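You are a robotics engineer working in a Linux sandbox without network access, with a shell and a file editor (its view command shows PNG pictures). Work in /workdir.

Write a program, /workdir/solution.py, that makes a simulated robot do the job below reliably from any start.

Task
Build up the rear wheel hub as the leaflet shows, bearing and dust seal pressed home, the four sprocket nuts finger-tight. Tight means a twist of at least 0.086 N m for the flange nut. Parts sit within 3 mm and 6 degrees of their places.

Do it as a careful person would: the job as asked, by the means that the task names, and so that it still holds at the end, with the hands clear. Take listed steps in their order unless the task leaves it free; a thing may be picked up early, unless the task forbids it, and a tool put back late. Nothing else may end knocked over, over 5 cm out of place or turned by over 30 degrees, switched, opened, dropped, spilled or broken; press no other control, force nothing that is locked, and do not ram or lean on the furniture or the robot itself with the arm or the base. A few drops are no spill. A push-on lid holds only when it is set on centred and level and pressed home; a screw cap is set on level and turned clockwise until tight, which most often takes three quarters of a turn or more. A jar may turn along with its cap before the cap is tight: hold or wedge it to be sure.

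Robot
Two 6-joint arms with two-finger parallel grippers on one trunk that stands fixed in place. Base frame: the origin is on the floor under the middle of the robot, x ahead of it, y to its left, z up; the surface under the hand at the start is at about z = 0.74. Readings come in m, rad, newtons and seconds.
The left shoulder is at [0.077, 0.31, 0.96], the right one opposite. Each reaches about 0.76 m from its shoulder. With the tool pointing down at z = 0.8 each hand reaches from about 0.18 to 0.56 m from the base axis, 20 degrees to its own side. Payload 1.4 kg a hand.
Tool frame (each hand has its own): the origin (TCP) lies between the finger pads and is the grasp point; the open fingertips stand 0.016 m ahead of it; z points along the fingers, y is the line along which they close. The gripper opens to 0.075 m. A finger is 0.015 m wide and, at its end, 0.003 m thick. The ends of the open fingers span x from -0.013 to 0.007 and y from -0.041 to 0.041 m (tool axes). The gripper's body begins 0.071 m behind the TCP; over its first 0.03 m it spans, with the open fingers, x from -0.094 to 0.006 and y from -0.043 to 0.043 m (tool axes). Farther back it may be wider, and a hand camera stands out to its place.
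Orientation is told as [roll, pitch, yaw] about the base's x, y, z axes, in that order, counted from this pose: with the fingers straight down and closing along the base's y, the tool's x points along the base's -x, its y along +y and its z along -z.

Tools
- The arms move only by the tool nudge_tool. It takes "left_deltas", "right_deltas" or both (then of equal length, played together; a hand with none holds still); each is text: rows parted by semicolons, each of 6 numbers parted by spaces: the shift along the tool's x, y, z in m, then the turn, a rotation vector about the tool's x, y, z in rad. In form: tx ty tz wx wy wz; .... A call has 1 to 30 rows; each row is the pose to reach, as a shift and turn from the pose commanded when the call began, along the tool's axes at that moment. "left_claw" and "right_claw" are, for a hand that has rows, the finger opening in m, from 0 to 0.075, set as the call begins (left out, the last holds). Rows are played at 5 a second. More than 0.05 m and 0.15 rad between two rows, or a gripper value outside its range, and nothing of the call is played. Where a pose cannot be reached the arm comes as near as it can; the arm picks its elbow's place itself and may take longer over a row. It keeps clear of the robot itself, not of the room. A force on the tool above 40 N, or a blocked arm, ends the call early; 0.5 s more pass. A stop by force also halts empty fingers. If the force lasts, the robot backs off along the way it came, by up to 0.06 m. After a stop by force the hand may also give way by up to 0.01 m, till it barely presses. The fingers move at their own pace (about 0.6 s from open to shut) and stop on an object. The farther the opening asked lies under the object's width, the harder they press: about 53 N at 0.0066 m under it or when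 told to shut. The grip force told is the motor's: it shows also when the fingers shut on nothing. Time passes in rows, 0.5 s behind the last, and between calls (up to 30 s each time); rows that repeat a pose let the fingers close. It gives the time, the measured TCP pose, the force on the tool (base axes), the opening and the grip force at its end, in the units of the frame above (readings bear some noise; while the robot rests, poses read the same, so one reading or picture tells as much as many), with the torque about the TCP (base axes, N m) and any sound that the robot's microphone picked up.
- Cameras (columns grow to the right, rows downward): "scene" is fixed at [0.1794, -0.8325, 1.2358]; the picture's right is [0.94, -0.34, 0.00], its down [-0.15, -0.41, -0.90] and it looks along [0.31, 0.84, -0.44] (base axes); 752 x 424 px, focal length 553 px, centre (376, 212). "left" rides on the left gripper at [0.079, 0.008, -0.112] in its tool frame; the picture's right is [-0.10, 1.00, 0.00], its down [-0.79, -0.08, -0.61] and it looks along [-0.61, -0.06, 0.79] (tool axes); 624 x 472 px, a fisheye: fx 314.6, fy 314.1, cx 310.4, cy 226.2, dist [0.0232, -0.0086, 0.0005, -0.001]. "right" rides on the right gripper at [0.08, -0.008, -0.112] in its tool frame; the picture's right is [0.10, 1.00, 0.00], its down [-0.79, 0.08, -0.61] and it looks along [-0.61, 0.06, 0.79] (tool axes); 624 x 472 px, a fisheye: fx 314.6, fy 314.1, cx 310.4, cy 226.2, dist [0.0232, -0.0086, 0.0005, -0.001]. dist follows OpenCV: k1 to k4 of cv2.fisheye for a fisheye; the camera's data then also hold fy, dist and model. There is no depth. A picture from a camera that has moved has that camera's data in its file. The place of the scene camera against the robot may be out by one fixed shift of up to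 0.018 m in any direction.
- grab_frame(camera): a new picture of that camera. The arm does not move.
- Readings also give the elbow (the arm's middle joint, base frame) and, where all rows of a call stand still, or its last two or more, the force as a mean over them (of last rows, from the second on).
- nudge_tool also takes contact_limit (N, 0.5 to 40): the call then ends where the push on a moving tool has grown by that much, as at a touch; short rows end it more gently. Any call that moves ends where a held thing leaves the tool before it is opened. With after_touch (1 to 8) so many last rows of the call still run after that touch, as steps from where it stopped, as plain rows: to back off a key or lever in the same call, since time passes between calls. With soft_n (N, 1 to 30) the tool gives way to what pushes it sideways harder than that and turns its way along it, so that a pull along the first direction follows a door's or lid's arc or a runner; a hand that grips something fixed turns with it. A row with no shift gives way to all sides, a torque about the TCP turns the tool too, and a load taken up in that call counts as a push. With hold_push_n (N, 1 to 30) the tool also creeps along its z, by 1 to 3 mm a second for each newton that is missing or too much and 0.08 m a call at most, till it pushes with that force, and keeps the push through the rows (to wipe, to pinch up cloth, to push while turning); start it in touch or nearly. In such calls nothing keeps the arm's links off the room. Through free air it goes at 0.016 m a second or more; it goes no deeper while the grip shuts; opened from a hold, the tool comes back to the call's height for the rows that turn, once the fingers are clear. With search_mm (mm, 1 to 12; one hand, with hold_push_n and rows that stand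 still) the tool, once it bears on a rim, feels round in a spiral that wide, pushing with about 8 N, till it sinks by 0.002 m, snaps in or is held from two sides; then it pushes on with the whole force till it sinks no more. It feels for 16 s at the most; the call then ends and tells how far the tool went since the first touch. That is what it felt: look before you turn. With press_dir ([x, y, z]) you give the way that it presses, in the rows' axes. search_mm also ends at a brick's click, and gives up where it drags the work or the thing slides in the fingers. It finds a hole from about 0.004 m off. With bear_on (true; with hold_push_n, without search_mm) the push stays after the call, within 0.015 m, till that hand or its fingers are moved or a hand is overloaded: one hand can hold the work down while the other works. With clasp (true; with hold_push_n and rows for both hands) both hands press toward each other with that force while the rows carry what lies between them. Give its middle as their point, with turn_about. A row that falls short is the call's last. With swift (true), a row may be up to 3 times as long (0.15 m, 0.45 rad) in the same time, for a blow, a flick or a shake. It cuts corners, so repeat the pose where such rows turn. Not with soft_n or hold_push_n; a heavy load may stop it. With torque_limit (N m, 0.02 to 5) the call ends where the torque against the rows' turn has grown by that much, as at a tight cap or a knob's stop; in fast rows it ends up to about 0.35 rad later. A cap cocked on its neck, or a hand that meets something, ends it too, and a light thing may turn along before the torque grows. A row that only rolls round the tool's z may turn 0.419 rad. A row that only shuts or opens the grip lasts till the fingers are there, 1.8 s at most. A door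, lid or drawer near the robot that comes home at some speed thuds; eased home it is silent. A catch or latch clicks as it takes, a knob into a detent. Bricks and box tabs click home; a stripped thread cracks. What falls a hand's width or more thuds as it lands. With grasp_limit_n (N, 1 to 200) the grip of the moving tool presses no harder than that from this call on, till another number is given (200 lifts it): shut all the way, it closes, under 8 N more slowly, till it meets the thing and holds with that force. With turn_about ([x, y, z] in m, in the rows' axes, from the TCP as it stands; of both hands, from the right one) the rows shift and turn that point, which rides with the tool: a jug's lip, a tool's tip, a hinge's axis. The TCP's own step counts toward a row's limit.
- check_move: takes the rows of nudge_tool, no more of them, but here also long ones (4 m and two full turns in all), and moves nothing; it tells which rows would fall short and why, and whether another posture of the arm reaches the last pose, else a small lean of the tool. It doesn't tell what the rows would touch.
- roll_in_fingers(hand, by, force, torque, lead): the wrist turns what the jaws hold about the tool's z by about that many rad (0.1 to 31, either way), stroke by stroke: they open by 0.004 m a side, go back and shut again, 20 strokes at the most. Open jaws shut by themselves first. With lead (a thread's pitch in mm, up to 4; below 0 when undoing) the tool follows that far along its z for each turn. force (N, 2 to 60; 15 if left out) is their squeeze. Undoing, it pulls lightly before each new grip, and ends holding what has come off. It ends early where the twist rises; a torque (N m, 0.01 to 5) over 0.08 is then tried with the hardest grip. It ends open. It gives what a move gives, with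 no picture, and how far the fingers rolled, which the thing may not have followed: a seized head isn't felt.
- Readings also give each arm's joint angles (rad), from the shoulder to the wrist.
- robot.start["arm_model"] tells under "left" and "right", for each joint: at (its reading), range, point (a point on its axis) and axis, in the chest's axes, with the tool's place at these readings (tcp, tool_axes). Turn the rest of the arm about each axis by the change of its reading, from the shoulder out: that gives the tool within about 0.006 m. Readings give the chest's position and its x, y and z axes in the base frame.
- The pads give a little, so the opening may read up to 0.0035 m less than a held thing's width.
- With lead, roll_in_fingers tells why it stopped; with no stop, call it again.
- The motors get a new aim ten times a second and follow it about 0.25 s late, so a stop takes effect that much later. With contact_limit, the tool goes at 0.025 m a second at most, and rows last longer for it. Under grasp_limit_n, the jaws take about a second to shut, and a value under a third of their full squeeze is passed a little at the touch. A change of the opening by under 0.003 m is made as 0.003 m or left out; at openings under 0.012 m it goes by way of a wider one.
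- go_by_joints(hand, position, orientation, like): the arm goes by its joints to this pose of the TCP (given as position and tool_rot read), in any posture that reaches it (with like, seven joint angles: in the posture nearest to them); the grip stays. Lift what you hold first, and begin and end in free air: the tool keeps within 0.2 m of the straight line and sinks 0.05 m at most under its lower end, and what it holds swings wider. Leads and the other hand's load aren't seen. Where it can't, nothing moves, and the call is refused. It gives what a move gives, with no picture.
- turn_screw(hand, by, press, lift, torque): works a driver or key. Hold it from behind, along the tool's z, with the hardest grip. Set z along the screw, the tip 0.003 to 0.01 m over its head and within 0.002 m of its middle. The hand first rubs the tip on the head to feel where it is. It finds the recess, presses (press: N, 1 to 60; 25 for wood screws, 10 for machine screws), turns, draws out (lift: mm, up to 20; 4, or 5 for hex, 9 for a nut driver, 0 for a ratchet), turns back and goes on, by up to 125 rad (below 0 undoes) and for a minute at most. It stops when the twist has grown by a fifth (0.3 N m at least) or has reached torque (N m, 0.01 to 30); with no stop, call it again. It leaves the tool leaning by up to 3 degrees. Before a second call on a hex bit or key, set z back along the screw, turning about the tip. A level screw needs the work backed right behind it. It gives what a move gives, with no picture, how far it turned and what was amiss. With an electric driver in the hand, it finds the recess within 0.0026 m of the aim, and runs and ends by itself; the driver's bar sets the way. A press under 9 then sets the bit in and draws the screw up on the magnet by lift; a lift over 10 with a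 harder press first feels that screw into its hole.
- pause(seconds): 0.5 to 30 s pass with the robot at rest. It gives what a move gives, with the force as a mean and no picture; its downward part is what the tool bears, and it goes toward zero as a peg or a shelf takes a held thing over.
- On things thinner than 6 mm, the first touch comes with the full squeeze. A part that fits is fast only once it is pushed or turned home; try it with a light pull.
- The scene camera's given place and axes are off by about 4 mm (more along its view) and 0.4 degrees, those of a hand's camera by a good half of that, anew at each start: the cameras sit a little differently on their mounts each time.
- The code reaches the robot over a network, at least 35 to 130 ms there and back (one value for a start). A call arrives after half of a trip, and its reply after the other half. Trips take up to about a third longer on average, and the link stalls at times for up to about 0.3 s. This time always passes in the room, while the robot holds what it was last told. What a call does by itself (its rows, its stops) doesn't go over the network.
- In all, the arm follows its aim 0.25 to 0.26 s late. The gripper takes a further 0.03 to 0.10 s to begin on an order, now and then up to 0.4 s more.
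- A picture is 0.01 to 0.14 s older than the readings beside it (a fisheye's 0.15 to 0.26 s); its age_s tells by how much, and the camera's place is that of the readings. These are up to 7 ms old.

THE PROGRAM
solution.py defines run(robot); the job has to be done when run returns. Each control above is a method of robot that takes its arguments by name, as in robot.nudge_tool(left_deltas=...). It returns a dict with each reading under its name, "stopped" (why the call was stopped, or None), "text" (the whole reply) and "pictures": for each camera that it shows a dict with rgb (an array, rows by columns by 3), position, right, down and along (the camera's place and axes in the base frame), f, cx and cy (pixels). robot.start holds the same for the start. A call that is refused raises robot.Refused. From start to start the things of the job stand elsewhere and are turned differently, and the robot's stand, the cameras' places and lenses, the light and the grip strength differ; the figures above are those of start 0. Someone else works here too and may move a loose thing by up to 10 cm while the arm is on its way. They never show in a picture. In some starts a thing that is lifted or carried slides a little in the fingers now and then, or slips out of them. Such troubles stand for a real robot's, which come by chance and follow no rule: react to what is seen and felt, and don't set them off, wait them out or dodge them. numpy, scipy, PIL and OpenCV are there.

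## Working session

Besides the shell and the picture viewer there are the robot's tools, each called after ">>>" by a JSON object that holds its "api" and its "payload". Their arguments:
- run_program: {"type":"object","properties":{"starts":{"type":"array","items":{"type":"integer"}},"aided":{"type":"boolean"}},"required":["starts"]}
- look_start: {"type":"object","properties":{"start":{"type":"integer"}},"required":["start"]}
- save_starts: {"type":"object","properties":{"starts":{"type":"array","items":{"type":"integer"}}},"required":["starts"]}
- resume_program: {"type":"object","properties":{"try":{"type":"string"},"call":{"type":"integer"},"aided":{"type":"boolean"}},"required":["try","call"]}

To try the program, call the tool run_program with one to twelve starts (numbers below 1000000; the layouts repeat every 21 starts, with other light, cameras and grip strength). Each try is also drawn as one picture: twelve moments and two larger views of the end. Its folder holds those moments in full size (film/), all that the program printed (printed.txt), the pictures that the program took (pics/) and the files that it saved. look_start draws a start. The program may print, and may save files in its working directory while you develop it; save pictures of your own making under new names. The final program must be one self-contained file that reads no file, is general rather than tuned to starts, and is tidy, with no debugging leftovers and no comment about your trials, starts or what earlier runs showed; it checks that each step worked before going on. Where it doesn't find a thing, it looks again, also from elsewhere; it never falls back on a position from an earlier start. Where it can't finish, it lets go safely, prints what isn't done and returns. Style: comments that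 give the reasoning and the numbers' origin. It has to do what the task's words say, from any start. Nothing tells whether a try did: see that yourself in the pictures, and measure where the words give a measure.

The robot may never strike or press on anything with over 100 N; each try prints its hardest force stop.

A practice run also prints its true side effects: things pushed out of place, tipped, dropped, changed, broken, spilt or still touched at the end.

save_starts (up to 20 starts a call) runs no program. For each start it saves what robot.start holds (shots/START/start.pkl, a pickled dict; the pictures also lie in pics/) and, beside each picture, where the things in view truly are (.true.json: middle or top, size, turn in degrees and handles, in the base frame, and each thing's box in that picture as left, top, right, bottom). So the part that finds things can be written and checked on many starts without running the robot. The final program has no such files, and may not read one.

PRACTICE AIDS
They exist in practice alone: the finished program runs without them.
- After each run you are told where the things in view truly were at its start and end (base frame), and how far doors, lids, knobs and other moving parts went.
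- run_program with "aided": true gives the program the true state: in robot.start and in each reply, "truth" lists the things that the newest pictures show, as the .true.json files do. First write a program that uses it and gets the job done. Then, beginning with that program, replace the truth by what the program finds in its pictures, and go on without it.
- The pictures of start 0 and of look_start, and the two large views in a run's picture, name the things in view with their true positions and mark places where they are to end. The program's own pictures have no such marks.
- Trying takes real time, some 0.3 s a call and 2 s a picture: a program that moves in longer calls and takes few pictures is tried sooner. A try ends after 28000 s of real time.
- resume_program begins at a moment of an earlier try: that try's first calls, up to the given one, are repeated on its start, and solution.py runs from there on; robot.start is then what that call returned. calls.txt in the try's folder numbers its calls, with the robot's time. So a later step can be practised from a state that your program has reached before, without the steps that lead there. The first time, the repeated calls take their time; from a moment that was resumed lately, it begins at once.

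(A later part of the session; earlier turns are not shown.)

```bash
cd /workdir; ls; wc -l src/*; ls runs | tail -20
```

```text
__pycache__
an1.py
crop.py
dev
mont.py
pics
runs
shots
solution.py
src
src_ctx5
src_old
start0
v
   101 src/a_geometry.py
   169 src/b_shapes.py
   173 src/c_view.py
   198 src/d_arm.py
   320 src/e_bench.py
   296 src/f_hand.py
   618 src/g_job.py
  1875 total
038_start14
038_start2
038_start3
038_start4
039_start12
039_start13
039_start18
039_start2
039_start3
039_start4
039_start5
039_start6
040_start12
040_start13
040_start18
040_start2
040_start3
040_start4
040_start5
040_start6
```

```bash
cd /workdir; sed -n 1,310p src/g_job*
```

```text
# ---------------------------------------------------------------- the job

Plan = collections.namedtuple("Plan", "cost hand part grasp width goal")
# Heights of a part's foot over that of its base (the hub, later the carrier), in mm: at home, resting on the rim of its
# hole, where it is let down to, and below which it may be let go, if no more than `astray`. Small parts first feel for
# the rim, `aside` from the hole. The seal's rubber clings to the rim while it is held, and drops in once it is let go.
Seat = collections.namedtuple("Seat", "home rim low inside aside astray", defaults=(0, 4))
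SEATS = {TUBES: Seat(15, 49.7, 42, 46.5, 5), BEARINGS: Seat(50, 61.5, 56, 60.4, 5), DAMPERS: Seat(38, 62, 46, 57),
         CARRIERS: Seat(45.5, 61.5, 45, 50), SPROCKETS: Seat(24.3, 41, 38, 39.7), NUTS: Seat(30.3, 41, 37, 39.9, 6.5),
         SEALS: Seat(29, 37, 32, 38.5, astray=1.3), COLLARS: Seat(29, 36, 29, 33, 5)}
HOVER = 5.5                      # how many mm over the rim a part is lined up
# A hole takes a part from 1.5 mm off. If the pictures mislead by more, landing at these shifts makes up for it.
DITHER = np.array([(0, 0), (0, 0), (1.3, 0), (-1.3, 0), (0, 1.3), (0, -1.3)]) * MM
POCKETS = [turn(z=yaw + np.pi / 4) @ shift(POCKET * MM) for yaw in QUARTERS]
CROSSWISE = [shift(*np.array(STUDS[index]) * MM) for index in (0, 2, 1, 3)]
SURVEY = [(0.4, 0.45), (0.64, 0.45), (0.68, 0.16), (0.54, 0.02), (0.4, 0.13)]     # places to look at, on each hand's side
NUT_RANGE = 0.42                 # within this of a shoulder, upright fingers reach all studs of the hub
PITCH, STROKE, NUT_CLAW = 1.25 * MM, 120 * DEG, 22 * MM
# How far apart the fingertips stand to press on a part, and the forces that they try. Above 40 N the robot stops.
PRESSES = {TUBES: (0.012, (3, 6)), BEARINGS: (0.027, (4, 10, 16, 22, 28, 34, 38)), DAMPERS: (0.03, (3, 6)), CARRIERS: (0.042, (4, 10, 16)),
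           SPROCKETS: (0.06, (3, 6)), SEALS: (0.028, (4, 10, 16, 22, 28, 34, 38)), COLLARS: (0.014, (3, 8, 14))}


class Job:
    def __init__(self, robot):
        self.bench, readings = Bench(), dict(robot.start)
        self.refusal = robot.Refused
        self.hands = [Hand(robot, side, readings, self.bench) for side in SHOULDERS]
        self.base = None             # the part that the next ones are lined up with
        self.site = None             # where the hub is to be built up
        self.base_yaw = 0.0          # its turn as last seen with nothing in the way
        self.rack = None             # where the sprocket's rack is, and where the sprocket is to be drawn to
        self.pending = None          # a part that has been put in but may not be home yet, and its place

    def use(self, hand):
        """Gets the other hand out of the way."""
        for other in self.hands:
            if other is not hand:
                other.park()
        return hand

    def nearest_hand(self, place):
        return min(self.hands, key=lambda hand: hand.range(place))

    # -- getting to know the arms and the bench

    def get_bearings(self):
        self.bench.parts, calibration, views = [], Calibration(self.hands), []
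        for hand in self.hands:
            views += [self.use(hand).look_at((x, y * np.sign(SHOULDERS[hand.side][1]), TABLE), (0.33, 0.38, 0.44)) for x, y in SURVEY]
        for view in views[::2]:
            calibration.add_fingers(view)
        hub = self.spot_hub(views, calibration)
        for hand in self.hands[::-1]:
            views += self.circle_hub(self.use(hand), hub, calibration)
        self.map_bench(views, hub)
        # Parts to both sides of the hub extend the calibration over the bench.
        for part in self.bench.all(CARRIERS) + self.bench.all(DAMPERS):
            for view in self.bench.best_views(views, part.kind, part.pose, part)[:8]:
                fit = self.bench.refine(view, part.shape, part.pose, spread(10, 10, 5, 8), 8, part)
                if fit.match > SURE:
                    calibration.add(view, fit, part)
        misses = calibration.solve()
        LOG("cal", np.percentile(misses, (50, 75, 90, 100)), len(misses))
        if np.median(misses) > 20:
            raise Setback("the pictures don't agree on where the arms are")
        self.map_bench(views, hub)
        LOG("missing", [kind.name for kind in self.bench.missing()], self.bench.leaflet)

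    def spot_hub(self, views, calibration):
        """Finds the hub while the cameras' places are still degrees off."""
        found = []
        for view in sorted(views, key=lambda view: abs(view.eye[1])):
            for _, guess in itertools.islice(self.bench.patches([view], HUBS), 4):
                if self.bench.best_views([view], HUBS, guess):
                    found.append((view.seek(HUB, guess, 30, HUBS.yaws()[::3], (0.9, 1, 1.1)), view))
            if found and max(fit.match for fit, _ in found) > SURE:
                fit, view = max(found, key=lambda pair: pair[0].match)
                self.base = Part(HUBS, fit.pose)
                self.bench.parts.append(self.base)
                calibration.add(view, fit, self.base)
                calibration.solve()
                return self.base
        raise Setback("the hub isn't to be seen")

    def circle_hub(self, hand, hub, calibration):
        """Looks at the hub from postures that differ as much as they can, and calibrates the arm on it."""
        for farthest, lean in ((0.3, 0.65), (0.35, 0.75), (0.45, 0.85)):
            poses = hand.vantages(hub.pose[:3, 3] + 0.05 * UP, np.arange(0.2, farthest + 0.01, 0.05), (-1.1, -0.55, 0, 0.55, 1.1), (-0.8, 0, 0.8))
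            poses = poses[(poses[:, 2, 3] > TABLE + 0.135) & (poses[:, 2, 2] < -np.cos(lean))]
            if len(poses) > 15:
                break
        joints, order, views = hand.solve(poses) * [2, 2, 2, 1.5, 1.5, 0.7], [0], []
        while len(order) < min(8, len(poses)):
            order.append(length(joints[:, None] - joints[order]).min(axis=1).argmax())
        for pose in poses[sorted(order, key=lambda index: joints[index, 5]) if len(poses) else []]:
            hand.travel(pose, 0.05, rest=4)
            view = hand.look()
            fit = view.seek(HUB, hub.pose, 60, (-0.12, 0, 0.12), (0.9, 1, 1.1))
            LOG("circle", hand.side, fit.match, offset(hub.pose, fit.pose))
            if fit.match > SURE:
                calibration.add(view, fit, hub)
                calibration.add_fingers(view)
                calibration.solve()
                views.append(view)
        if len(views) < 3:
            raise Setback("too few views of the hub")
        return views

    def map_bench(self, views, hub):
        for view in views:
            view.locate()
        self.bench.parts = [hub]
        self.bench.chart(views)
        self.bench.search(views)
        self.rack = next(([part.pose[:2, 3]] * 2 for part in self.bench.all(SPROCKETS)), None)

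    def look_for(self, kind, count, last=None, looks=30):
        """Looks until so many parts of a kind are known: where one was last or may be, then ever farther away."""
        anywhere = [np.array([x, y]) for x in (0.4, 0.55, 0.7) for y in np.arange(-0.6, 0.55, 0.16)]
        anywhere.sort(key=lambda place: -self.bench.gaps(place) if last is None else length(place - last))
        views, seen = [], []
        while len(self.bench.all(kind)) < count:
            hints = [place for _, which, place in sorted(self.bench.hints, key=lambda hint: -hint[0])
                     if which is kind and (last is None or length(place - last) < 0.2)]
            places = [place for place in [last] + hints + anywhere if place is not None and all(length(place - done) > 0.04 for done in seen)]
            if not places or len(seen) == looks:
                return False
            seen.append(places[0])
            try:
                views.append(self.use(self.nearest_hand(places[0])).look_at((*places[0], TABLE)))
            except Setback as setback:
                print("Setback:", setback)
                continue
            self.bench.review(views[-1])
            self.bench.search(views[-3:])
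            LOG("find", kind.name, places[0], [kind.name for kind in self.bench.missing()])
        return True

    def look_for_lost(self):
        """A part that lies where it isn't known might be knocked over, so it is looked for at once."""
        while self.bench.lost:
            kind, place = self.bench.lost.pop()
            self.look_for(kind, min(len(self.bench.all(kind)) + 1, kind.count), place, 6)

    def find(self, kind):
        """The parts of a kind that are still to be fitted; at least one."""
        self.look_for_lost()
        if not self.look_for(kind, sum(part.fitted for part in self.bench.all(kind)) + 1):
            raise Setback(f"no {kind.name} is to be found")
        return [part for part in self.bench.all(kind) if not part.fitted]

    # -- making room

    def in_the_way(self, sites):
        """For each loose part: whether it keeps the hub from being drawn to each of these sites."""
        start, blocking = self.base.pose[:2, 3], {}
        for part in self.bench.parts:
            if part is not self.base:
                gaps = [np.minimum(off_line(disc[:2], start, sites) - 0.012, length(sites - disc[:2]) - 0.02) - disc[2] for disc in part.discs()]
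                blocking[part] = np.min(gaps, axis=0) < HUBS.radius
        return blocking

    def choose_site(self):
        """A place where one hand reaches all studs upright and the other as much as can be, with few parts in the way."""
        main = self.nearest_hand(np.mean([part.pose[:2, 3] for part in self.bench.parts if part.kind in (HUBS, NUTS, CARRIERS, SPROCKETS)], axis=0))
        other = self.hands[1 - self.hands.index(main)]
        sites, margins = GRID[::2, ::2][self.bench.margin[::2, ::2] > 0.06], self.bench.margin[::2, ::2][self.bench.margin[::2, ::2] > 0.06]
        costs = (200 * np.maximum(main.range(sites) - NUT_RANGE + 0.005, 0) + 25 * np.maximum(other.range(sites) - 0.46, 0)
                 + 60 * np.maximum(0.08 - margins, 0) + 2 * length(sites - self.base.pose[:2, 3]))
        costs += sum(blocks * (1 + part.kind.weight / 3) for part, blocks in self.in_the_way(sites).items())
        self.site = sites[costs.argmin()]
        LOG("site", self.site, costs.min(), self.base.pose[:2, 3])

    def spots(self, part):
        """Free places for a part in all its turns, as costs and poses; those near the hub's site cost least."""
        # A part that is tipped out needs room to fall.
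        places, radius = GRID[::8, ::8], part.kind.radius + 0.02 * bool(part.kind.flips)
        room = np.minimum(self.bench.gaps(places, part), off_line(places, self.base.pose[:2, 3], self.site) - HUBS.radius - 0.015) - radius
        if self.rack is not None and part.kind is not SPROCKETS:
            room = np.minimum(room, off_line(places, *self.rack) - radius - 0.11)
        edge, way = self.bench.margin[::8, ::8] - radius, length(places - part.pose[:2, 3])
        far = np.min([hand.range(places) + max(hand.range(self.site) - 0.48, 0) * 2 for hand in self.hands], axis=0)
        costs = 6 * np.maximum(far - 0.44, 0) + 15 * np.maximum(0.05 - room, 0) + 10 * np.maximum(0.05 - edge, 0) + 0.5 * way
        free = (room > 0.02) & (edge > 0.012) & (way > 0.04) & (far < 0.68)
        spins = ALL_TURNS[::2]
        return np.repeat(costs[free], len(spins)), np.array([upright((*place, TABLE)) @ spins for place in places[free]]).reshape(-1, 4, 4)

    def plans(self, hands, part, starts, goals, extra=0, leans=LEANS, rough=False):
        """From each pose in `starts`, the easiest way to take a part and bring it to one of the goals, which may cost `extra`.

        For a part that is slid, each goal is a row of poses along its way.
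        """
        ways = goals.reshape(len(goals), -1, 4, 4)
        grasps, widths, leans, prices = part.kind.grasps(leans, rough)
        # A part that has to be taken off the hub again can't keep the fingers clear of the hub.
        but = [part] + [other for other in self.bench.parts if other.fitted and part.level > TABLE]
        plans = [Plan(np.inf, *[None] * 5)] * len(starts)
        for hand in hands:
            def taking(picks):
                return hand.effort(starts[:, None] @ grasps[picks], widths[picks] + GAP, 0.03, *but)

            def putting(picks):
                return (hand.effort(ways[:, :, None] @ grasps[picks], widths[picks] + 0.01, 0.02, *but).max(axis=1).T + extra).T

            # The end with the fewer poses tells which grasps of each lean are worth trying at the other.
            costs = prices + (taking if len(starts) < len(goals) else putting)(slice(None)).min(axis=0)
            few = 200 // max(len(starts), len(goals)) + 3
            picks = [index for value in set(leans) for index in np.argsort(np.where(leans == value, costs, np.inf))[:few]
                     if leans[index] == value and np.isfinite(costs[index])]
            if picks:
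                ends = putting(picks)
                for start, totals in enumerate(taking(picks) + prices[picks] + ends.min(axis=0)):
                    best = totals.argmin()
                    if totals[best] < plans[start].cost:
                        plans[start] = Plan(totals[best], hand, part, grasps[picks[best]], widths[picks[best]], ways[ends[:, best].argmin(), -1])
        return plans

    def best_move(self, part, goals, costs, leans):
        """The easiest plan that takes a part to one of many goals, trying the cheapest goals first."""
        starts = part.pose @ part.kind.likenesses() if part.kind.flips else part.pose[None]
        for best in np.array_split(costs.argsort(), len(costs) // 500 + 1) if len(costs) else []:
            plan, start = min(zip(self.plans(self.hands, part, starts, goals[best], costs[best], leans, rough=True), starts), key=lambda pair: pair[0].cost)
            if plan.hand:
                part.pose = start
                return plan
        return None

    def slide(self, part, goals, costs):
        """Drags a heavy part to one of these goals that no other part keeps it from. Returns whether there was a way."""
        runs = offset(part.pose, goals) * [1, 1, 0, 0, 0, 1]
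        ways = np.array([[moved(part.pose, run * share) for share in (0.25, 0.5, 0.75, 1)] for run in runs])
        room = min(self.bench.gaps(part.pose[:2, 3], part), part.kind.radius + 0.008)
        free = self.bench.gaps(ways[..., :2, 3], part).min(axis=1) > room - MM
        plan = self.best_move(part, ways[free], costs[free], LEANS)
        if plan:
            LOG("drag", plan)
            self.use(plan.hand).take(part, plan.grasp, plan.width)
            plan.hand.drag(plan.goal)
        return bool(plan)

    def set_aside(self, part, onward=None, depth=2):
        """Moves a part to a free place from where `onward` costs little, and turns it over if it has fallen.

        If it can't be lifted, it is dragged or raked nearer, or its nearest neighbour is moved.
        """
        costs, goals = self.spots(part)
        if part.kind.flips:
            flipped = np.concatenate([shift(z=2 * MM) @ goals @ flip for flip in part.kind.flips])
            plan = self.best_move(part, flipped, np.add.outer(np.linspace(0, 0.5, len(part.kind.flips)), costs).ravel(), FLIP_LEANS)
            if plan:
                LOG("flip", plan)
                self.use(plan.hand).take(part, plan.grasp, plan.width)
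                return plan.hand.tip_out(plan.goal)
        elif onward and len(goals):
            # A light part may get there in several moves.
            costs += np.minimum([plan.cost for plan in onward(part, goals)], np.inf if part.kind is SPROCKETS else 2.5) * 1.5
        plan, hand = self.best_move(part, goals, costs, part.kind.leans), self.nearest_hand(part.pose[:2, 3])
        if plan:
            LOG("ferry", plan)
            self.use(plan.hand).take(part, plan.grasp, plan.width)
            return plan.hand.set_down(plan.goal)
        lane = [part.pose[:2, 3]] * 2
        if part.kind is SPROCKETS and len(goals):
            unturned = abs(offset(part.pose, goals)[:, 5]) < 0.3
            if self.slide(part, goals[unturned], costs[unturned]):
                return None
            lane = self.rack = [lane[0], goals[costs.argmin(), :2, 3]]
        elif hand.range(lane[0]) > 0.62 and self.use(hand).rake(part):
            return None
        neighbours = [other for other in self.bench.parts if other is not part and other is not self.base and not other.fitted]
        if not depth or not neighbours:
            raise Setback(f"no way to take the {part.kind.name}")
        return self.set_aside(min(neighbours, key=lambda other: off_line(other.pose[:2, 3], *lane) - other.kind.radius), None, depth - 1)

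    def draw_hub_near(self):
        """The hub stands beyond the reach of upright fingers, so it is slid to the front of the bench."""
        self.base, = self.find(HUBS)
        self.choose_site()
        hub, tolerance = self.base, 8 * MM
        for _ in range(14):
            self.look_for_lost()
            blocking = [part for part, blocks in self.in_the_way(self.site).items() if blocks]
            if length(hub.pose[:2, 3] - self.site) < tolerance:
                hub.fitted = True
                return
            if blocking:
                self.set_aside(min(blocking, key=lambda part: part.kind.weight + part.pose[0, 3]))
                continue
            yaws = np.arange(-2, 3) * 0.3
            # The soft arm trails by some 7 mm as it drags.
            way, tolerance = self.site - hub.pose[:2, 3], tolerance + 3 * MM
            goals = np.array([upright((*self.site + way / length(way) * 7 * MM, TABLE), yaw_of(hub.pose) + yaw) for yaw in yaws])
            if not self.slide(hub, goals, 0.3 * abs(yaws)):
                raise Setback("no way to take hold of the hub")
        raise Setback("the hub doesn't get to its place")

    # -- putting parts in

    def fitted(self):
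        return [part for part in self.bench.parts if part.fitted]

    def see_base(self, view, pixels, *held):
        """Takes the base's pose from a view, and that of the parts on it along with it."""
        base = self.base
        others = [other for other in self.bench.around(base.pose, base) if other[0] is not SPROCKET or base.shape is not CROWN] + list(held)
        # A held part hides the studs or ribs that tell the turn.
        guess = upright((*base.pose[:2, 3], base.level), self.base_yaw if held else yaw_of(base.pose))
```

```bash
cd /workdir; sed -n 311,640p src/g_job*
```

```text
        doubt = spread(3, 2, 0.6, 0.5 if held else 3)
        fit = max((view.fit(base.shape, start, doubt, others, reach=5) for start in (guess, view.slide(base.shape, guess, pixels, others))),
                  key=lambda fit: fit.match)
        if fit.match < DOUBTFUL + 0.1 and not held:
            fit = max(fit, view.seek(base.shape, guess, 130, np.arange(-40, 45, 10) * DEG, (0.9, 1, 1.1), others), key=lambda fit: fit.match)
        LOG("base", view, fit, others, held)
        if fit.match < DOUBTFUL:
            raise Setback("the hub isn't where it was")
        self.base_yaw = self.base_yaw if held else yaw_of(fit.pose)
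        change = fit.pose @ inverse(base.pose)
        for part in self.fitted():
            part.pose = change @ part.pose
        return fit

    def visit(self, hand, pose, opening):
        """Looks at the base from above this pose of the tool in its frame. The two arms see it some millimetres apart."""
        pose = self.use(hand).climb(self.base.pose @ pose, self.bench.skyline() + 0.02)[-1]
        hand.travel(pose, opening, rest=4)
        view = hand.look()
        self.see_base(view, 25)
        return view

    def fetch(self, kind, places, hands, leans):
        """Takes a part that can go to one of these places on the base. Returns the hand, and the place as the part will have it."""
        hover = shift(z=(SEATS[kind].rim + HOVER) * MM)
        spins = ALL_TURNS if kind is NUTS else kind.likenesses()

        def onward(part, starts):
            return self.plans(hands, part, starts, np.concatenate([self.base.pose @ place @ hover @ spins for place in places]), leans=leans)

        for _ in range(7):
            loose = self.find(kind)
            plan = min((onward(part, part.pose[None])[0] for part in loose if part.kind is kind), key=lambda plan: plan.cost, default=None)
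            if plan and plan.cost < 1.0:
                LOG("fetch", plan)
                goal = inverse(self.base.pose) @ plan.goal
                self.visit(plan.hand, goal @ plan.grasp, SHUT)
                plan.hand.take(plan.part, plan.grasp, plan.width)
                return plan.hand, goal @ inverse(hover)
            self.set_aside(min(loose, key=lambda part: length(part.pose[:2, 3] - self.site)), onward)
        raise Setback(f"no way to bring the {kind.name}")

    def gauge(self, hand, place, pixels=5, view=None):
        """From one view: the held part's shift and turn from its place."""
        view = view or hand.look()
        held = hand.see_held(view, *self.bench.around(self.base.pose))
        base = self.see_base(view, pixels, (hand.part.shape, held.pose))
        miss = offset(np.eye(4), inverse(self.base.pose @ place) @ held.pose)
        LOG("gauge", miss, held, base, view, hand)
        return miss

    def land(self, hand, place, height, low):
        """Lets the held part down from one height over its place to another, and has it bear lightly on what it meets."""
        hand.creep(shift(z=low - height) @ hand.pose())
        hand.bear(2.5)
        return self.gauge(hand, place)

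    def touch_off(self, hand, place):
        """A picture gives a small part's direction well and its range poorly. Resting it on the rim, whose height is known, mends that."""
        seat = SEATS[hand.part.kind]
        hand.arrive(self.base.pose @ place @ shift(z=(seat.rim + HOVER + 2) * MM) @ inverse(hand.grip) @ shift(y=seat.aside * MM))
        miss = self.land(hand, place, self.gauge(hand, place)[2], (seat.rim - 3) * MM)
        excess, ray = miss[2] - seat.rim * MM, hand.grip[:3, 3] - hand.mount()[:3, 3]
        LOG("touch", excess / MM)
        if abs(excess) < 5 * MM and abs(length(miss[:2]) - seat.aside * MM) < 3.5 * MM:
            hand.grip = shift(*ray * excess / -(hand.pose()[2, :3] @ ray)) @ hand.grip

    def line_up(self, hand, place):
        """Brings the held part over a place. Friction scatters the arrivals by a millimetre, so it takes a few."""
        kind = hand.part.kind
        hover, keyed = (SEATS[kind].rim + HOVER) * MM, kind.turns and kind is not NUTS
        for tolerance in np.array([0.6, 0.7, 0.8, 1.0, 1.2, 1.5, 2, 3]) * MM:
            hand.arrive(self.base.pose @ place @ shift(z=hover) @ inverse(hand.grip))
            miss = self.gauge(hand, place)
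            if length(miss[:2]) + keyed * abs(miss[5]) * 0.02 < tolerance and abs(miss[2] - hover) < 4 * MM:
                return miss
        raise Setback(f"the {kind.name} doesn't line up")

    def put_in(self, hand, place):
        """Lets the held part down into its place, and lets go of it once it is seen to have gone in."""
        kind, seat = hand.part.kind, SEATS[hand.part.kind]
        for each in self.hands:
            each.snapped = False
        self.gauge(hand, place, 25, hand.carry_over(self.base.pose @ place @ shift(z=(seat.rim + HOVER) * MM)))
        if seat.aside:
            self.touch_off(hand, place)
        drift = np.zeros(2)
        for dither in DITHER:
            target = place @ shift(*dither - drift)
            above = self.line_up(hand, target)
            below = self.land(hand, target, above[2], seat.low * MM)
            if below[2] < seat.inside * MM and length(below[:2] + dither - drift) < seat.astray * MM:
                part = hand.let_go(self.base.pose @ place @ shift(z=seat.home * MM))
                part.fitted, self.pending = True, (part, place)
                return hand.rise()
            # The soft arm slips sideways as it lands, and does so alike the next time.
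            drift += 0.7 * (np.clip(below[:2] - above[:2], -2.5 * MM, 2.5 * MM) - drift)
        raise Setback(f"the {kind.name} doesn't go in")

    # -- getting parts home

    def height_of(self, view):
        """How far above home the part that was last put in sits; None, if it doesn't show."""
        part, place = self.pending
        home, others = self.base.pose @ place @ shift(z=SEATS[part.kind].home * MM), self.bench.around(part.pose, part)
        yaws, doubt = (NUTS.yaws(), spread(0.4, 2, 1.5, 10)) if part.kind is NUTS else ([0], spread(0.4, 2, 1.5, 1))
        fits = [view.fit(part.shape, home @ upright((0, 0, lift * MM), yaw), doubt, others)
                for lift in np.arange(0, SEATS[part.kind].rim - SEATS[part.kind].home + 2, 2.5) for yaw in yaws]
        fit = max(fits, key=lambda fit: fit.match)
        height = (inverse(home) @ fit.pose)[2, 3]
        LOG("height", part, height, fit, view)
        if fit.match > DOUBTFUL:
            part.pose = fit.pose
            return height
        return None

    def check(self, hand, pose):
        """The height of the part that was last put in, seen from above this pose of the tool; if need be from other sides."""
        for roll in (0, 0.7, -0.7):
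            if roll == 0 or hand.slack(self.base.pose @ shift(z=0.03) @ pose @ turn(z=roll)) > 0.05:
                height = self.height_of(self.visit(hand, pose @ turn(z=roll), SHUT))
                if height is not None:
                    return height
        (part, _), self.pending = self.pending, None
        self.bench.lose(part)
        raise Setback(f"the {part.kind.name} isn't in its place")

    def pressing(self, top, opening, spins):
        """The hand and the pose of its tool, in the base's frame, that set the fingertips most upright on this point of it."""
        poses = np.array([top @ spin @ tool_pose((0, 0, 0), 0, lean) @ shift(z=-TIPS) for lean in LEANS[:7] for spin in spins])
        costs = np.array([hand.effort(shift(z=0.02) @ self.base.pose @ poses, opening, 0.015, *self.fitted()) + 3 * length(poses[:, :2, 2])
                          + 0.3 * hand.parked() for hand in self.hands])
        if np.isinf(costs.min()):
            raise Setback("no way to press")
        side, best = np.unravel_index(costs.argmin(), costs.shape)
        return self.hands[side], poses[best]

    def press(self, hand, pose, opening, forces):
        """Presses with the tool at this pose on the base, harder and harder until it snaps. Returns how far above it the tool stays."""
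        hand.travel(shift(z=0.015) @ self.base.pose @ pose, opening, rest=0)
        hand.arrive(shift(z=8 * MM) @ self.base.pose @ pose)
        hand.creep(shift(z=-2 * MM) @ self.base.pose @ pose)
        for force in forces:
            stop = hand.bear(force)
            LOG("press", force, hand.snapped, offset(self.base.pose @ pose, hand.pose()))
            if stop or hand.snapped:
                break
        hand.bear(2)
        view = hand.look()
        self.see_base(view, 10)
        height = apply(inverse(self.base.pose) @ view.tool, (0, 0, TIPS))[2] - apply(pose, (0, 0, TIPS))[2]
        LOG("tips", height / MM)
        hand.bear(0)
        hand.rise()
        return height

    def seat(self, kind, places):
        """Puts a part of this kind into one of these places, and sees that it is home."""
        if not self.pending:
            self.put_in(*self.fetch(kind, places, self.hands, kind.leans[:4 if kind is SEALS else 6]))
        part, place = self.pending
        opening, forces = PRESSES[kind]
        top = place @ shift(z=SEATS[kind].home * MM + part.shape.height)
        hand, pose = self.pressing(top, opening, ALL_TURNS[::12] if kind is DAMPERS else ALL_TURNS)
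        felt = np.inf
        for attempt in range(4):
            if kind is DAMPERS:
                # Black in a dark pocket shows its height poorly, and it often hangs on a rib: it is pushed down and felt for.
                self.visit(hand, pose, SHUT)
                home = self.press(hand, pose, opening, np.multiply(forces, 1 + attempt / 2)) < 2.5 * MM
            else:
                # A picture gives a small part's height only to 3 mm; the fingertips that have pressed on it do better.
                # A push fit stands only 1 mm proud before it is pressed: its snap tells, or else the hardest push.
                height = self.check(hand, pose)
                fast = kind not in (BEARINGS, SEALS) or attempt > 1 or any(each.snapped for each in self.hands)
                home = fast and (height < 3 * MM or felt < 3.5 * MM)
                if not home and attempt < 3:
                    felt = height + self.press(hand, shift(z=height) @ pose, opening, forces)
            if home:
                self.pending = None
                return part
        part.fitted, part.level, self.pending = False, part.pose[2, 3], None
        raise Setback(f"the {kind.name} doesn't sit right, and has to come out again")

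    def fit_damper(self):
        filled = [part.pose[:2, 3] for part in self.bench.all(DAMPERS) if part.fitted]
        self.seat(DAMPERS, [place for place in POCKETS if all(length((self.base.pose @ place)[:2, 3] - at) > 0.02 for at in filled)])

    def fit_carrier(self):
        self.base = self.seat(CARRIERS, [np.eye(4)])
        self.base.level = TABLE + SEATS[CARRIERS].home * MM

    def fit_sprocket(self):
        self.seat(SPROCKETS, [np.eye(4)])
        self.base.shape = CROWN

    def fit_nut(self, stud):
        """Sets a nut on a stud and runs it down, a third of a turn a stroke."""
        hand, at, home = self.nearest_hand(self.site), (self.base.pose @ stud)[:3, 3], SEATS[NUTS].home * MM
        # A stroke is centred on the middle of the wrist's roll. There the arm reaches least far, and may need a little lean.
        ahead = heading(at - SHOULDERS[hand.side])
        lean = next((lean for lean in LEANS[:3] if hand.slack(tool_pose(at + 0.075 * UP, ahead, lean)) > 0.1), LEANS[3])
        start = stud @ turn(z=ahead + STROKE / 2 - yaw_of(self.base.pose))
        if not self.pending:
            self.fetch(NUTS, [stud], [hand], (lean,))
            self.put_in(hand, start @ turn(z=-heading(-inverse(hand.grip)[:3, 0])))
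        grasp = tool_pose((0, 0, home + 5.5 * MM), 0, lean) @ shift(z=-TIPS)

        def swept(share):
            """The tool's pose when so much of a stroke is done."""
            return self.base.pose @ start @ upright((0, 0, max(height - share * PITCH / 3, 0)), -share * STROKE) @ grasp

        height = self.check(hand, start @ grasp)
        hand.travel(shift(z=0.02) @ swept(0), NUT_CLAW, rest=0)
        hand.arrive(swept(0))
        trim = np.zeros(3)
        for count in range(1, 31):
            tight = self.twist(hand, swept)
            if not 9.5 * MM < hand.opening() < 18 * MM:
                raise Setback("the fingers miss the nut")
            if tight:
                hand.move([hand.aim] * 4, NUT_CLAW)
                hand.rise()
                if self.check(hand, start @ grasp) > 3.5 * MM:
                    raise Setback("the nut is tight before it is down")
                self.pending = None
                return
            height -= PITCH / 3
            back = [hand.solve(shift(*trim * min(2 - 2 * share, 1)) @ swept(share)) for share in np.r_[np.linspace(1, 0, 17)[1:], 0]]
            hand.move([hand.aim] * 2 + hand.through(back, 0.02), NUT_CLAW)
            # Friction and sag leave the way back some millimetres short, alike each time.
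            trim = np.clip(trim + 0.5 * offset(hand.pose(), swept(0))[:3], -5 * MM, 5 * MM)
            LOG("stroke", count, height, offset(swept(0), hand.pose()))
            if count % 3 == 0:
                view = hand.look()
                self.see_base(view, 15)
                height = self.height_of(view) or height
        raise Setback("the nut doesn't run down")

    @staticmethod
    def twist(hand, swept):
        """One stroke with the fingers shut. Returns whether the nut has become tight."""
        shares = np.r_[np.linspace(0, 1, 17)[1:], 1]
        path = [hand.aim] * 3 + hand.through([hand.solve(swept(share)) for share in shares], 0.02)
        while hand.play(path, 0, torque_limit=0.15):
            # The roll joint gives 0.1 rad per N m and has 0.1 N m of friction: a lag of 0.033 rad is a twist of over 0.2 N m.
            here = hand.pose()
            for angle in np.arange(1, 13) * 0.025:
                hand.move([hand.solve(here @ turn(z=angle))] * 2, 0)
                LOG("lag", angle, (hand.aim - hand.joints())[5], hand.readings[hand.side + "_wrist_torque"][2])
                if (hand.aim - hand.joints())[5] > 0.033:
                    return True
            done = offset(hand.pose(), swept(0))[5] / STROKE
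            path = hand.through([hand.solve(swept(share)) for share in shares if share > done], 0.02)
        return False

    # -- carrying on after setbacks

    def recover(self):
        """Frees the hands (a part that is still held is stood on the bench), and looks for what got lost."""
        for hand in self.hands:
            part = hand.part
            if part and (abs(hand.opening() - hand.width) > 5 * MM or (hand.pose() @ hand.grip)[2, 3] < TABLE + 0.015):
                self.bench.lose(hand.let_go(hand.pose() @ hand.grip))
            elif part:
                hand.rise()
                costs, goals = self.spots(part)
                hand.set_down(goals[(costs + hand.effort(goals @ inverse(hand.grip), hand.width + 0.01, 0.02)).argmin()])
                # It may not have gone in because it isn't what it was taken for, or not that way up.
                self.bench.lose(part)
            elif hand.readings[hand.side + "_grip_force"] > 3:
                hand.play([hand.aim] * 4, hand.opening() + GAP, grasp_limit_n=200)
            hand.rise()
        self.look_for_lost()

    def persevere(self, step):
        """Does a step, with fresh tries after setbacks. Returns whether it got done."""
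        for _ in range(7):
            try:
                self.recover()
                step()
                return True
            except (Setback, self.refusal) as setback:
                print("Setback:", setback)
        return False

    def withdraw(self):
        for hand in self.hands:
            hand.park()

    def steps(self):
        """The leaflet's steps, in its order."""
        centre = [np.eye(4)]
        return ([("finding the parts", self.get_bearings), ("drawing the hub near", self.draw_hub_near),
                 ("distance tube", lambda: self.seat(TUBES, centre)), ("bearing", lambda: self.seat(BEARINGS, centre))]
                + [(f"damper {number}", self.fit_damper) for number in (1, 2, 3, 4)]
                + [("carrier", self.fit_carrier), ("sprocket", self.fit_sprocket)]
                + [(f"nut {number}", functools.partial(self.fit_nut, stud)) for number, stud in enumerate(CROSSWISE, 1)]
                + [("dust seal", lambda: self.seat(SEALS, centre)), ("collar", lambda: self.seat(COLLARS, centre))])


def run(robot):
    job = Job(robot)
    left = job.steps()
    while left and job.persevere(left[0][1]):
        print("Done:", left.pop(0)[0])
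    job.persevere(job.withdraw)
    print("Not done: " + ", ".join(name for name, _ in left) if left else "The hub is built up.")
```

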